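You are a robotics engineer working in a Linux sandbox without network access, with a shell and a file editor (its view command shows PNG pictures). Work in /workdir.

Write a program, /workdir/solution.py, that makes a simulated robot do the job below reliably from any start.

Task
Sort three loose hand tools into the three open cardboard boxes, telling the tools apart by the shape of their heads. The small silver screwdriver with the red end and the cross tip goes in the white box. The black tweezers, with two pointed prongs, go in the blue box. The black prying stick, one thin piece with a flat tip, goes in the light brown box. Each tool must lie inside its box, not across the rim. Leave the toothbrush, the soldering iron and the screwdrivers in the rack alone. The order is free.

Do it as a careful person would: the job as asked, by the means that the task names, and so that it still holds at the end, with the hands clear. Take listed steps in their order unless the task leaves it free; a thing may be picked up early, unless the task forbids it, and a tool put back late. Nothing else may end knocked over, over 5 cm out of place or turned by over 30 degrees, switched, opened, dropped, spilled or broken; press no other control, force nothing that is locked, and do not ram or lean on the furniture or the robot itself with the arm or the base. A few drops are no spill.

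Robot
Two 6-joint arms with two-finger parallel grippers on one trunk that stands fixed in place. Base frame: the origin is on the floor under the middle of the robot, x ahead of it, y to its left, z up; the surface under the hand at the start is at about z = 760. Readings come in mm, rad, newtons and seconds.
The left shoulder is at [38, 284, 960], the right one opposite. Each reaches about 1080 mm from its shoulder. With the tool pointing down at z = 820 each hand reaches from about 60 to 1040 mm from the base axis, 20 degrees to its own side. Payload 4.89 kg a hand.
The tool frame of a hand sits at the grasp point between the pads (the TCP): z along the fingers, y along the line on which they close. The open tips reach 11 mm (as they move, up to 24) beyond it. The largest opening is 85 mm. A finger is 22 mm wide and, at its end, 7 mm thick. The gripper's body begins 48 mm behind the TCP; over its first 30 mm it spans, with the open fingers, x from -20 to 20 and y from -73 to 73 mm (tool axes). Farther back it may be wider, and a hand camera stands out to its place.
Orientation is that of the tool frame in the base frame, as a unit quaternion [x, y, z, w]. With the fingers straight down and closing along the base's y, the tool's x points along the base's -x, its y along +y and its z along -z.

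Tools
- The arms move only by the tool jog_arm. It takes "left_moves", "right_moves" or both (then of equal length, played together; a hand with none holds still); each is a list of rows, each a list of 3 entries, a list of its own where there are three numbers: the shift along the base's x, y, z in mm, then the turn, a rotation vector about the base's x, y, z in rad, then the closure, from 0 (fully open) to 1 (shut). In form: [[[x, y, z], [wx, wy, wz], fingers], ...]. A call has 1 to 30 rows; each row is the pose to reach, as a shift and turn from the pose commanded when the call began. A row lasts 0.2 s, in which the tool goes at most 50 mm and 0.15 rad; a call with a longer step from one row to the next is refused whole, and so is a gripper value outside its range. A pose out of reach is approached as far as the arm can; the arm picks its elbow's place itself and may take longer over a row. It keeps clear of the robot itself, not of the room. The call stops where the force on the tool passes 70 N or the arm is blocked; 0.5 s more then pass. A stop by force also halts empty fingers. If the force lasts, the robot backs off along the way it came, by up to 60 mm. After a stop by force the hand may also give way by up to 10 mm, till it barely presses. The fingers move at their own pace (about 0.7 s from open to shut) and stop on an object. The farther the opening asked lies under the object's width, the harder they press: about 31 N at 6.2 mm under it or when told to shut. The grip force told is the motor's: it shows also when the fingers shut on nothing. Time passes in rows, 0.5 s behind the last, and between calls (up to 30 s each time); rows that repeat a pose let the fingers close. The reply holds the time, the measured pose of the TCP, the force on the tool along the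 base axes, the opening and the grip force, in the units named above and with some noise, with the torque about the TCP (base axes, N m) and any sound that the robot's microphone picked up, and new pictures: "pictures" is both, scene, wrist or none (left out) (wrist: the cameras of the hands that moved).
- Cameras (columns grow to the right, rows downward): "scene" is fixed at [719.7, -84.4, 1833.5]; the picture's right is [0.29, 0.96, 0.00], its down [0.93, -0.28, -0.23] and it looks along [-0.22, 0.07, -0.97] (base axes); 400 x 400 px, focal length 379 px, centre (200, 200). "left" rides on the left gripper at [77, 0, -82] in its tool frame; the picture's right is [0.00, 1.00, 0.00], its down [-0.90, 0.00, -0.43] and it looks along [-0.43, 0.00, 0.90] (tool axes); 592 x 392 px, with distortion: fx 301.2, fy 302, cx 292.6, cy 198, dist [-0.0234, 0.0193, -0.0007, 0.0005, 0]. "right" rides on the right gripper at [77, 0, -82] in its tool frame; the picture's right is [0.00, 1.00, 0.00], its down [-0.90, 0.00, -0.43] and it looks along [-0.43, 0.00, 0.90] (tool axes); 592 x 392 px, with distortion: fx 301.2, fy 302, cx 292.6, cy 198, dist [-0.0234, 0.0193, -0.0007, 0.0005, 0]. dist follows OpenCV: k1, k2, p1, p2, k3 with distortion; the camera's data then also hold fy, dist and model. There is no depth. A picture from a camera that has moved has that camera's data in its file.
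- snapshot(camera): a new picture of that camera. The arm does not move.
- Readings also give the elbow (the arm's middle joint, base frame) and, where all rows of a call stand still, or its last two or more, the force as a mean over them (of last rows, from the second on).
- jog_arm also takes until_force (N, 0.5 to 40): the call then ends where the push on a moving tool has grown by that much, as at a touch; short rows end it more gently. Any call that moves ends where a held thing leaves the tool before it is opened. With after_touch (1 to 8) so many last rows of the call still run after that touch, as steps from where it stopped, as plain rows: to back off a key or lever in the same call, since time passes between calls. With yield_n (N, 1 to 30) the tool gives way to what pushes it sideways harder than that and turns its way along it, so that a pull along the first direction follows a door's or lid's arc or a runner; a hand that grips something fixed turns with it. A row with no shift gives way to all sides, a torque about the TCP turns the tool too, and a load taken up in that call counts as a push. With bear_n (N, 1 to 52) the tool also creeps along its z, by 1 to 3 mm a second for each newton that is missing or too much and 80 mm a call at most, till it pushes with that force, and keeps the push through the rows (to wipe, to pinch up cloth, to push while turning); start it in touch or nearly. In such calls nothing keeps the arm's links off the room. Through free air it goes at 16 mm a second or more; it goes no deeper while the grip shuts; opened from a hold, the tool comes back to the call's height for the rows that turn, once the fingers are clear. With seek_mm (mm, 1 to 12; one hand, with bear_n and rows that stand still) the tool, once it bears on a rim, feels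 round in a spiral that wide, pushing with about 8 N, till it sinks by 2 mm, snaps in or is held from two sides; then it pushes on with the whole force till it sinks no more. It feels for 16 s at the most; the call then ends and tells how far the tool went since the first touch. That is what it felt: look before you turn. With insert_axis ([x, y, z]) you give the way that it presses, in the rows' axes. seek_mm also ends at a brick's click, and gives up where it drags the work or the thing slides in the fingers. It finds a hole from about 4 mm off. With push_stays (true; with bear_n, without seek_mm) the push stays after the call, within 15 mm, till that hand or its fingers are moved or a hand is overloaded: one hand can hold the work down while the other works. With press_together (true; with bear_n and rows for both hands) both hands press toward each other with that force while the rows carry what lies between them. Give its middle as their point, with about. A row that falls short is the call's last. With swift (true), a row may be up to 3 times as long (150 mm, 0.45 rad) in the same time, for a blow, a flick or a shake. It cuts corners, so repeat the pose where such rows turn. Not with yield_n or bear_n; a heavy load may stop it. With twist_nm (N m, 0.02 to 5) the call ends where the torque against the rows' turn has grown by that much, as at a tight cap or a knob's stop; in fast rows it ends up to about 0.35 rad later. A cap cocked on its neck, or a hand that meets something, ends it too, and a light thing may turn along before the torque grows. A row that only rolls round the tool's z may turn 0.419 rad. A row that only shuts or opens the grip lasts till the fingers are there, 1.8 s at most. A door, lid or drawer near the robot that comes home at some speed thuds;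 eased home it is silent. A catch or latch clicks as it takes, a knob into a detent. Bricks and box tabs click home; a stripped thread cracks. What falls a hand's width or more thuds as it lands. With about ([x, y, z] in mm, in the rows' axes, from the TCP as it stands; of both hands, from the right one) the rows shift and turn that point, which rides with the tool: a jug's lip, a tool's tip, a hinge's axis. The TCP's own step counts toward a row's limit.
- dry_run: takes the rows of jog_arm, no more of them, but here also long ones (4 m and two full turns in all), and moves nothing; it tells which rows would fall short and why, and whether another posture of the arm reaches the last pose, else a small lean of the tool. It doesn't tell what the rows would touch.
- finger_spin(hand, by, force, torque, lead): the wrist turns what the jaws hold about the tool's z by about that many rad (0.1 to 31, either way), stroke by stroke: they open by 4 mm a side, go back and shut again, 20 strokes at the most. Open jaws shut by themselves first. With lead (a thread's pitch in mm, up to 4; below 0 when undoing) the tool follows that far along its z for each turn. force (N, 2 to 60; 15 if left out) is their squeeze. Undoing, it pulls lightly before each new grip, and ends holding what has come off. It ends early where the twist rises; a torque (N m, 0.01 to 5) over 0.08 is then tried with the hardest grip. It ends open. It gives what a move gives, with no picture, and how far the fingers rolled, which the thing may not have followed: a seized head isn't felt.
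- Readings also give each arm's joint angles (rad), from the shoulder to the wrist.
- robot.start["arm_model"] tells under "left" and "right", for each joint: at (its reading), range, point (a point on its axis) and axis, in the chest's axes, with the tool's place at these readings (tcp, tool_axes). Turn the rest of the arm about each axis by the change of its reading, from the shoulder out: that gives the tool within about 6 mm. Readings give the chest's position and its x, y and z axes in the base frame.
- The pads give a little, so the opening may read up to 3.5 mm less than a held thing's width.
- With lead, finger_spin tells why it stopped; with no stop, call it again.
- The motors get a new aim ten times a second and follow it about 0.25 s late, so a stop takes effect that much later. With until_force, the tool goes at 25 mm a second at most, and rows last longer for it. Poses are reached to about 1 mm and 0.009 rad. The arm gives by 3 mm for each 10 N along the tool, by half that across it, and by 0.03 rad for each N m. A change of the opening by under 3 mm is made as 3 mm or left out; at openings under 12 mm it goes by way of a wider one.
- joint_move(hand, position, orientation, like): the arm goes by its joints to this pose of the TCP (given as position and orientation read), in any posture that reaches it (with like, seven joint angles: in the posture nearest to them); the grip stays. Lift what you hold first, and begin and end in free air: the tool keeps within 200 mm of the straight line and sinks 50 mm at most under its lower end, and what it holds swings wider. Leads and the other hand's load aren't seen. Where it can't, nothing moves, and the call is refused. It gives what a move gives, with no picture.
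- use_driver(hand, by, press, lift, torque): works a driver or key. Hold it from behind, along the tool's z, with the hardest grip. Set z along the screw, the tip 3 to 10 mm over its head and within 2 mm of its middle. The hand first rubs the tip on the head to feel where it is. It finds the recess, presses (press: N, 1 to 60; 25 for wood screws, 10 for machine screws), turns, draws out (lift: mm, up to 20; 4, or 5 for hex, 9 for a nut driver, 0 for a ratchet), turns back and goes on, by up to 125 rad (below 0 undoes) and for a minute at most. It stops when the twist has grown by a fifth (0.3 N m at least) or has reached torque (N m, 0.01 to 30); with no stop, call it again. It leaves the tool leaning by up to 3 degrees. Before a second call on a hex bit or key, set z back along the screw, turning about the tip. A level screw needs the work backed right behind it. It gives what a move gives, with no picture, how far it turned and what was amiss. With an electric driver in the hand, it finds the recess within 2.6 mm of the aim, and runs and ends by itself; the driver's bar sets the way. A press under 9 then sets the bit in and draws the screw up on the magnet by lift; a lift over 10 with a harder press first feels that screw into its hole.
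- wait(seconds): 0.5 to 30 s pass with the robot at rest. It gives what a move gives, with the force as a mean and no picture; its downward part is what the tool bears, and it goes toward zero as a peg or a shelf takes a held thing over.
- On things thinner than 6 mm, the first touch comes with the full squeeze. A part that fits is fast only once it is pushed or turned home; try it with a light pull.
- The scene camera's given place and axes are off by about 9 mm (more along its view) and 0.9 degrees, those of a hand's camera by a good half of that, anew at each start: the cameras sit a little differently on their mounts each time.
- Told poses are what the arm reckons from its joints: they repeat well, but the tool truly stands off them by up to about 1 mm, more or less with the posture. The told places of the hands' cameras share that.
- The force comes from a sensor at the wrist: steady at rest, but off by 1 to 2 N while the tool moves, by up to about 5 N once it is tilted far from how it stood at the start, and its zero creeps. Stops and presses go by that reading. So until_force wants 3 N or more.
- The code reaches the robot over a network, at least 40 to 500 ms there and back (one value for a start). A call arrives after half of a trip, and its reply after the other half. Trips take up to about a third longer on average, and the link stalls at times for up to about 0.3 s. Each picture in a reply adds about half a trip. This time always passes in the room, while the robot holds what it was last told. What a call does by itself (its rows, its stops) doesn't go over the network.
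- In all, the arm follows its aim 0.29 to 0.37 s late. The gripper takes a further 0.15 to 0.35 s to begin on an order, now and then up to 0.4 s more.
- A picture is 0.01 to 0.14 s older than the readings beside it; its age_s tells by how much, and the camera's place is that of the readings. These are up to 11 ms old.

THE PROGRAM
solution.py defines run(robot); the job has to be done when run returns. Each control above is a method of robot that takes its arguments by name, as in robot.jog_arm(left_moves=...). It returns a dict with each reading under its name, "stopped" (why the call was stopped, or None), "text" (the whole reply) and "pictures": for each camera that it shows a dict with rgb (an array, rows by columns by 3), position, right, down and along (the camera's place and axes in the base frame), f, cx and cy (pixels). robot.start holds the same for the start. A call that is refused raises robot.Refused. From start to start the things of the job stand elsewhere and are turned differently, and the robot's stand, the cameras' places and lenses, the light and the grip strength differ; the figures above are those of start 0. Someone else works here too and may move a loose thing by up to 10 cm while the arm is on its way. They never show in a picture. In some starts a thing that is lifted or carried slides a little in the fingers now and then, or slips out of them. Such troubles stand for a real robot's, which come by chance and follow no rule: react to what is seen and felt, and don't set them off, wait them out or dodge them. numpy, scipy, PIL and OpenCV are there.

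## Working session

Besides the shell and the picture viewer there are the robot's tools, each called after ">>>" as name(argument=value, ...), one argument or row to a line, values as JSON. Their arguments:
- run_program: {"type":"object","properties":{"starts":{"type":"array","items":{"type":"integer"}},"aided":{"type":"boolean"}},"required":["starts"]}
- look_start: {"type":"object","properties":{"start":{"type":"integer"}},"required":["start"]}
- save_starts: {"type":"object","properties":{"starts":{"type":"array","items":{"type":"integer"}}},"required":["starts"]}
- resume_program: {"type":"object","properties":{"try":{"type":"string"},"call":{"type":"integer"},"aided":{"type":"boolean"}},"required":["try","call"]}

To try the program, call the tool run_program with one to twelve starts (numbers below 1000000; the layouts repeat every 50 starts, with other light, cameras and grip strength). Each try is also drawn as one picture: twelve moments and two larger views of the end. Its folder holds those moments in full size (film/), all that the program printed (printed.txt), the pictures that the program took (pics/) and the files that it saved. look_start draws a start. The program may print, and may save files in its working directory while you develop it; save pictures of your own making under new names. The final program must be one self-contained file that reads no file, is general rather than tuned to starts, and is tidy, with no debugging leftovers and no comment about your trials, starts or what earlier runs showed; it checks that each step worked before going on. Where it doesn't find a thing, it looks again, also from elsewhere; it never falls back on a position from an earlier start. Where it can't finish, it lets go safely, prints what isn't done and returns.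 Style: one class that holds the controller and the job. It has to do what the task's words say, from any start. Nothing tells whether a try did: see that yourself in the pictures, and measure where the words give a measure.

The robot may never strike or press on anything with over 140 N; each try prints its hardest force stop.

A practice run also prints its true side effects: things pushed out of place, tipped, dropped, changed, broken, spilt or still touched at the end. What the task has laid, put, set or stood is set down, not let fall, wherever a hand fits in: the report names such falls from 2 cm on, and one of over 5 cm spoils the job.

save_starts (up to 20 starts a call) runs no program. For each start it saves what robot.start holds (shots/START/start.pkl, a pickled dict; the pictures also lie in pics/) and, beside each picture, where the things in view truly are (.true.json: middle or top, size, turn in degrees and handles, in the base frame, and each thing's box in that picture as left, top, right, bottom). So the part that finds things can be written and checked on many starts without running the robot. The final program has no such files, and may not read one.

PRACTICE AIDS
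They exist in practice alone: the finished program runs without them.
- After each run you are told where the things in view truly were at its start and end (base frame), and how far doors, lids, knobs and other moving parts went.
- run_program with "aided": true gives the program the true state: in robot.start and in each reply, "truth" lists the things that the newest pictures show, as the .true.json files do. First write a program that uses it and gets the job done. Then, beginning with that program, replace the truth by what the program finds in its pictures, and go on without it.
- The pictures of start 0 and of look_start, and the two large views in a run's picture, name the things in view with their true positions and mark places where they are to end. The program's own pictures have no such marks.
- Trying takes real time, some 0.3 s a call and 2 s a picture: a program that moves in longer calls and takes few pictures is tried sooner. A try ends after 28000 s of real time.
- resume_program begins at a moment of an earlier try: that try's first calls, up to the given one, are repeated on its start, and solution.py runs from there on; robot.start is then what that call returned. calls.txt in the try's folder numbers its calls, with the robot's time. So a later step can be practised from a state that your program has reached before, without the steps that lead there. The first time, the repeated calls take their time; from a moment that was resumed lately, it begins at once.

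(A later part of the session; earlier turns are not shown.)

View /workdir/dev/ends.png

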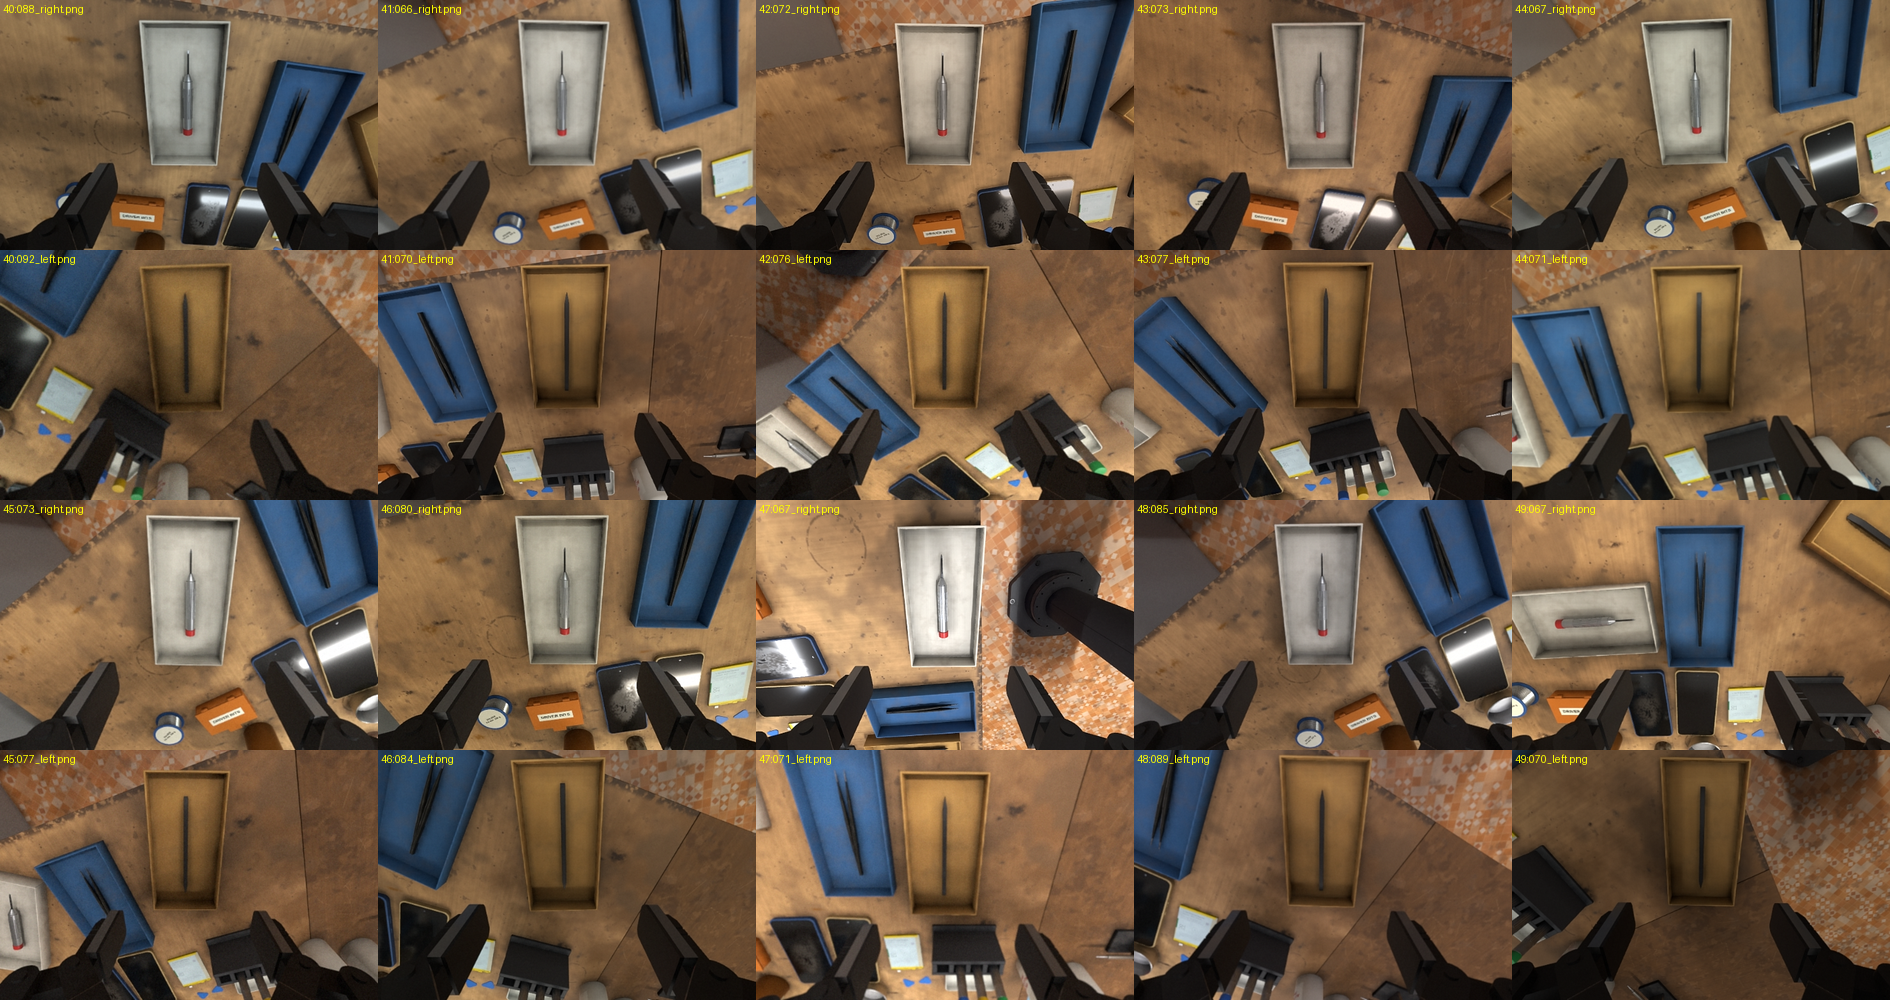

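View /workdir/dev/wr.png

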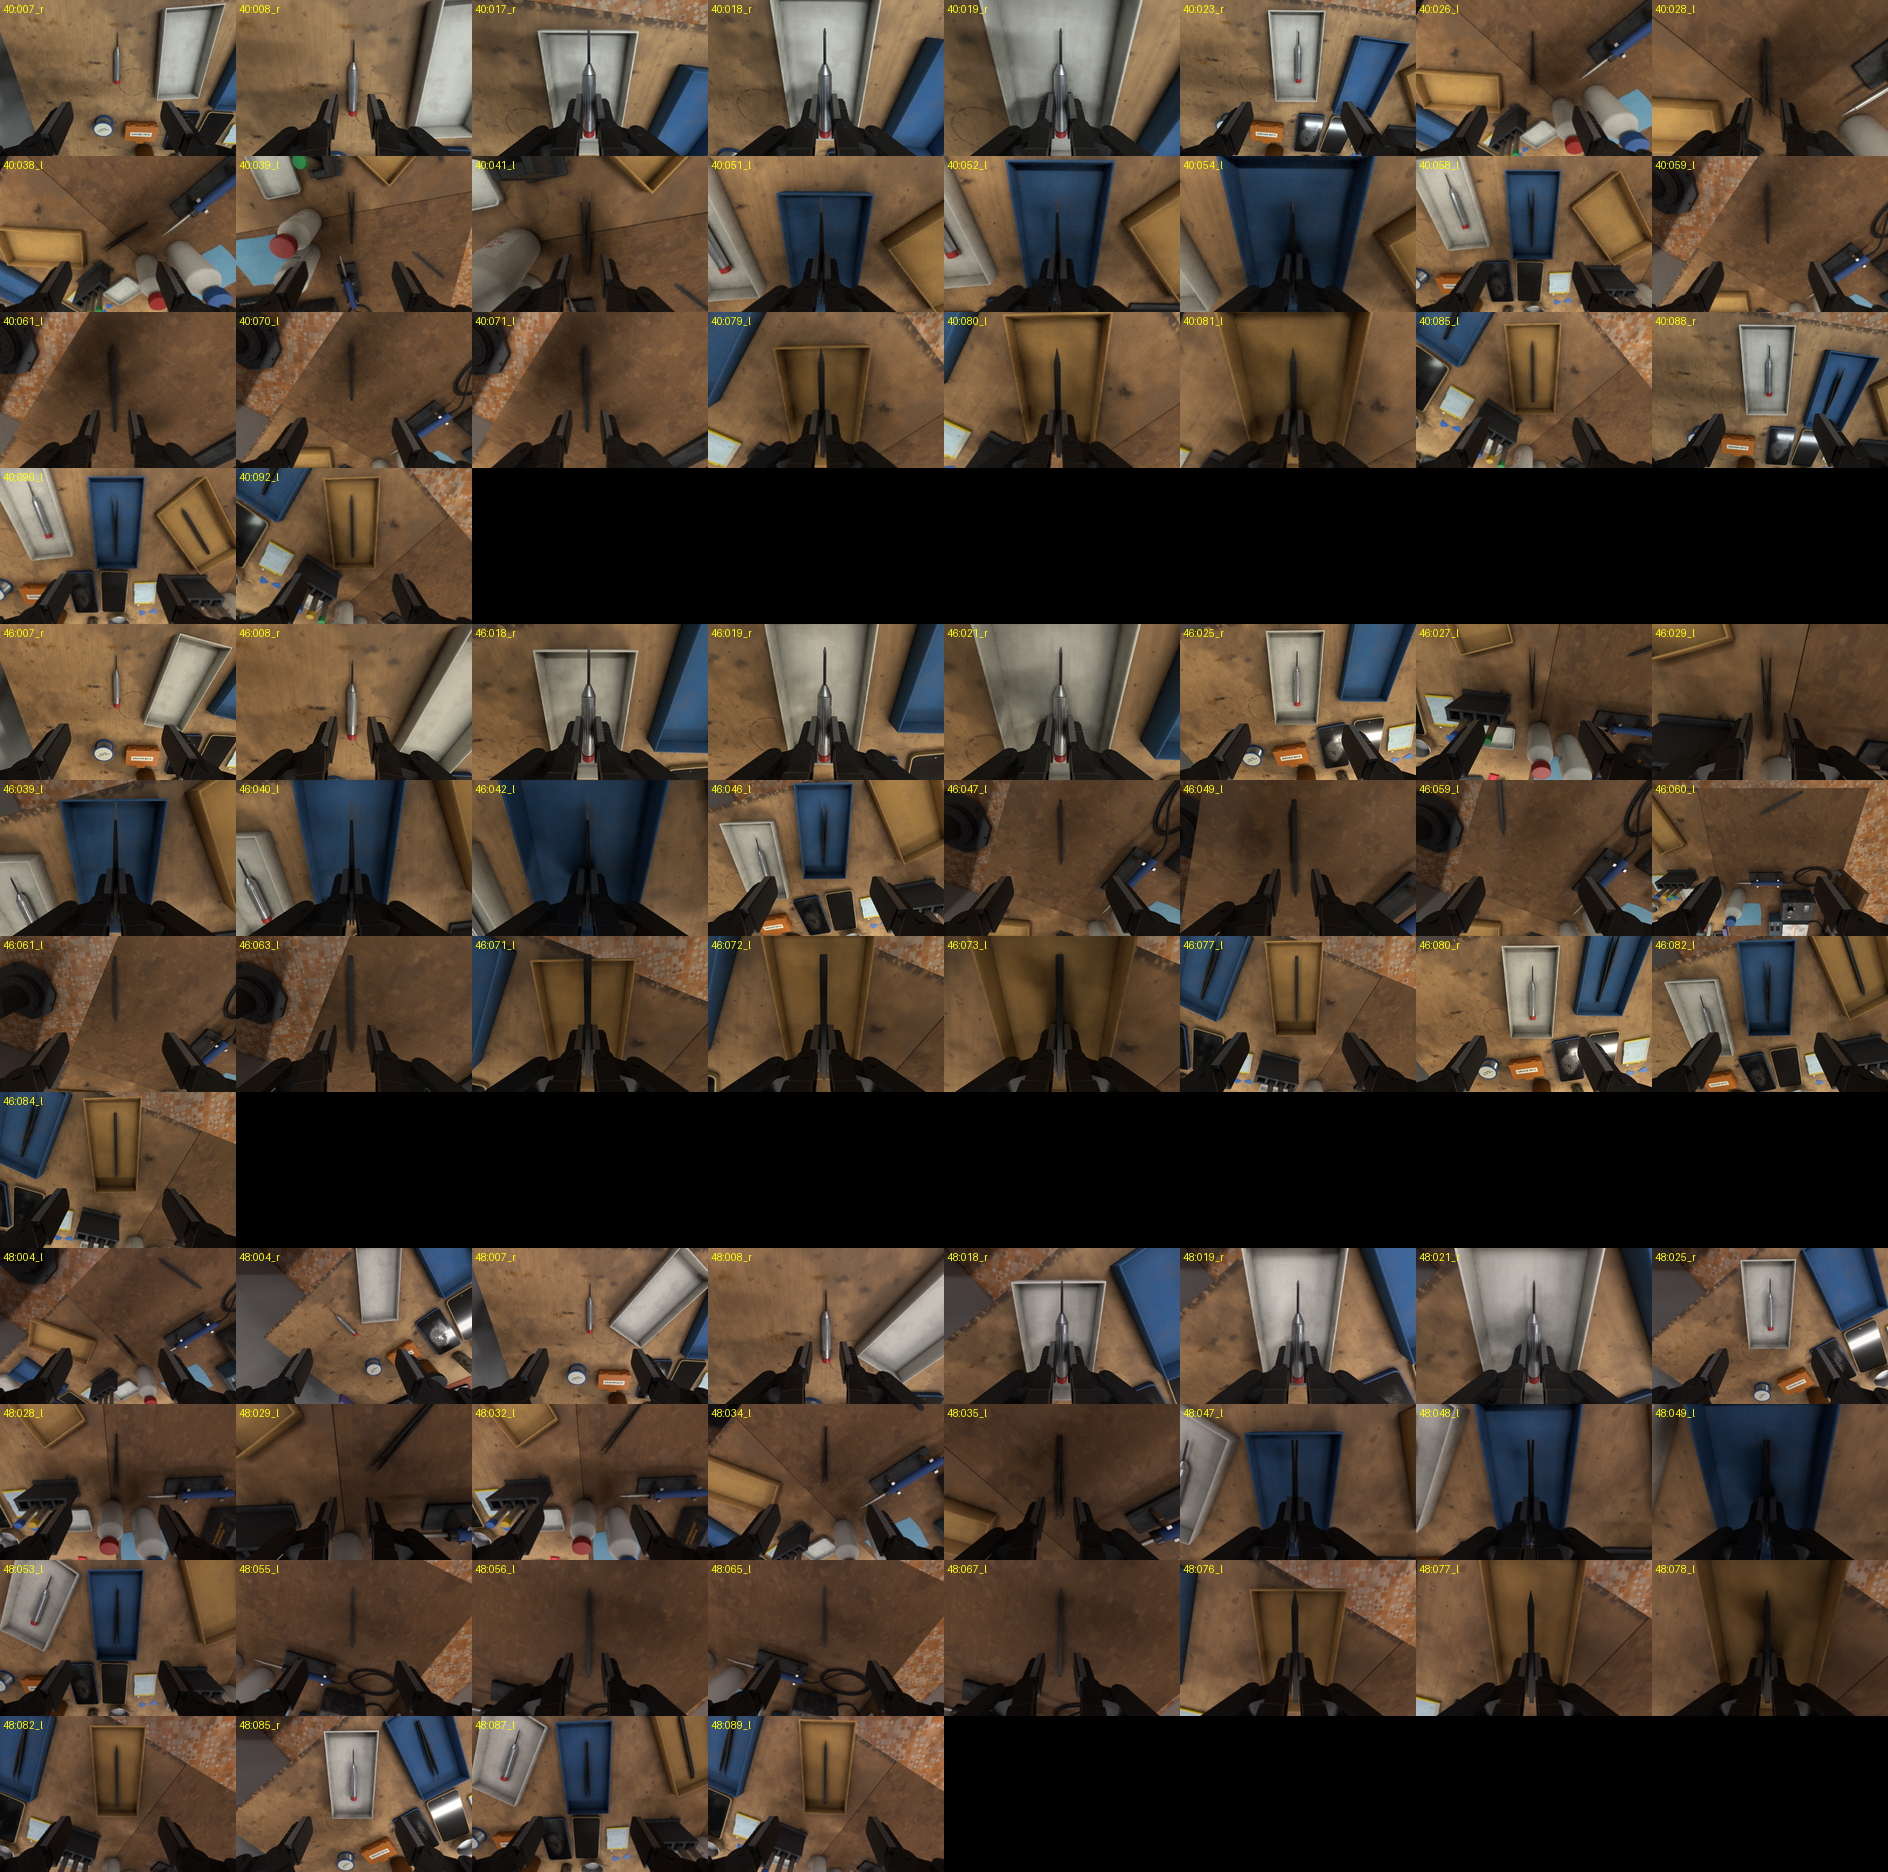

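View /workdir/dev/wr2.png

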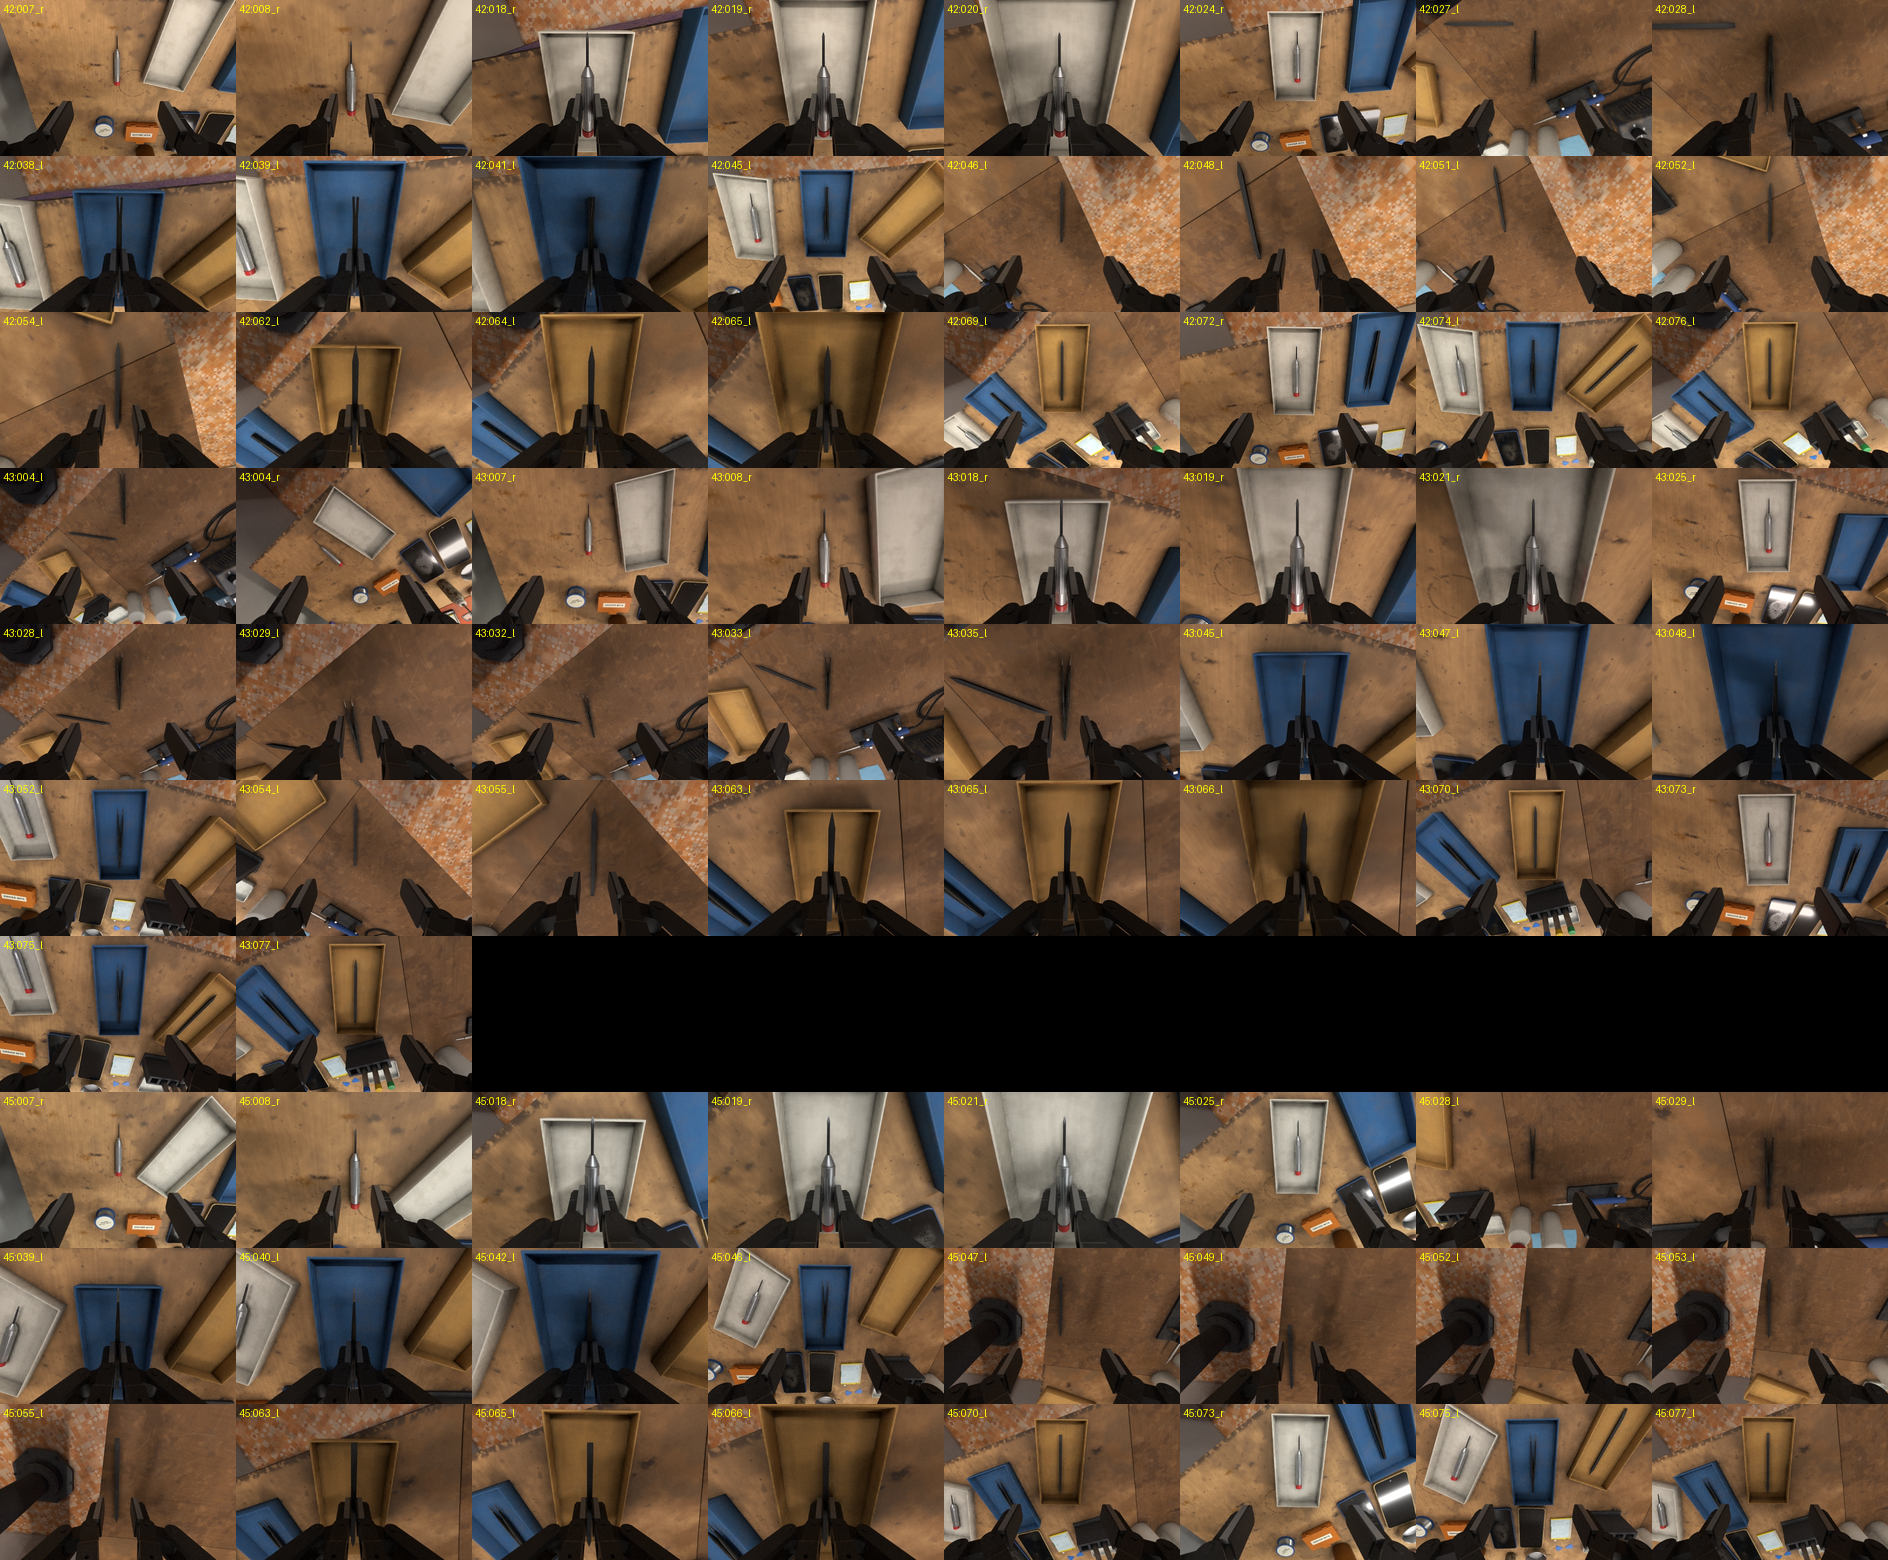

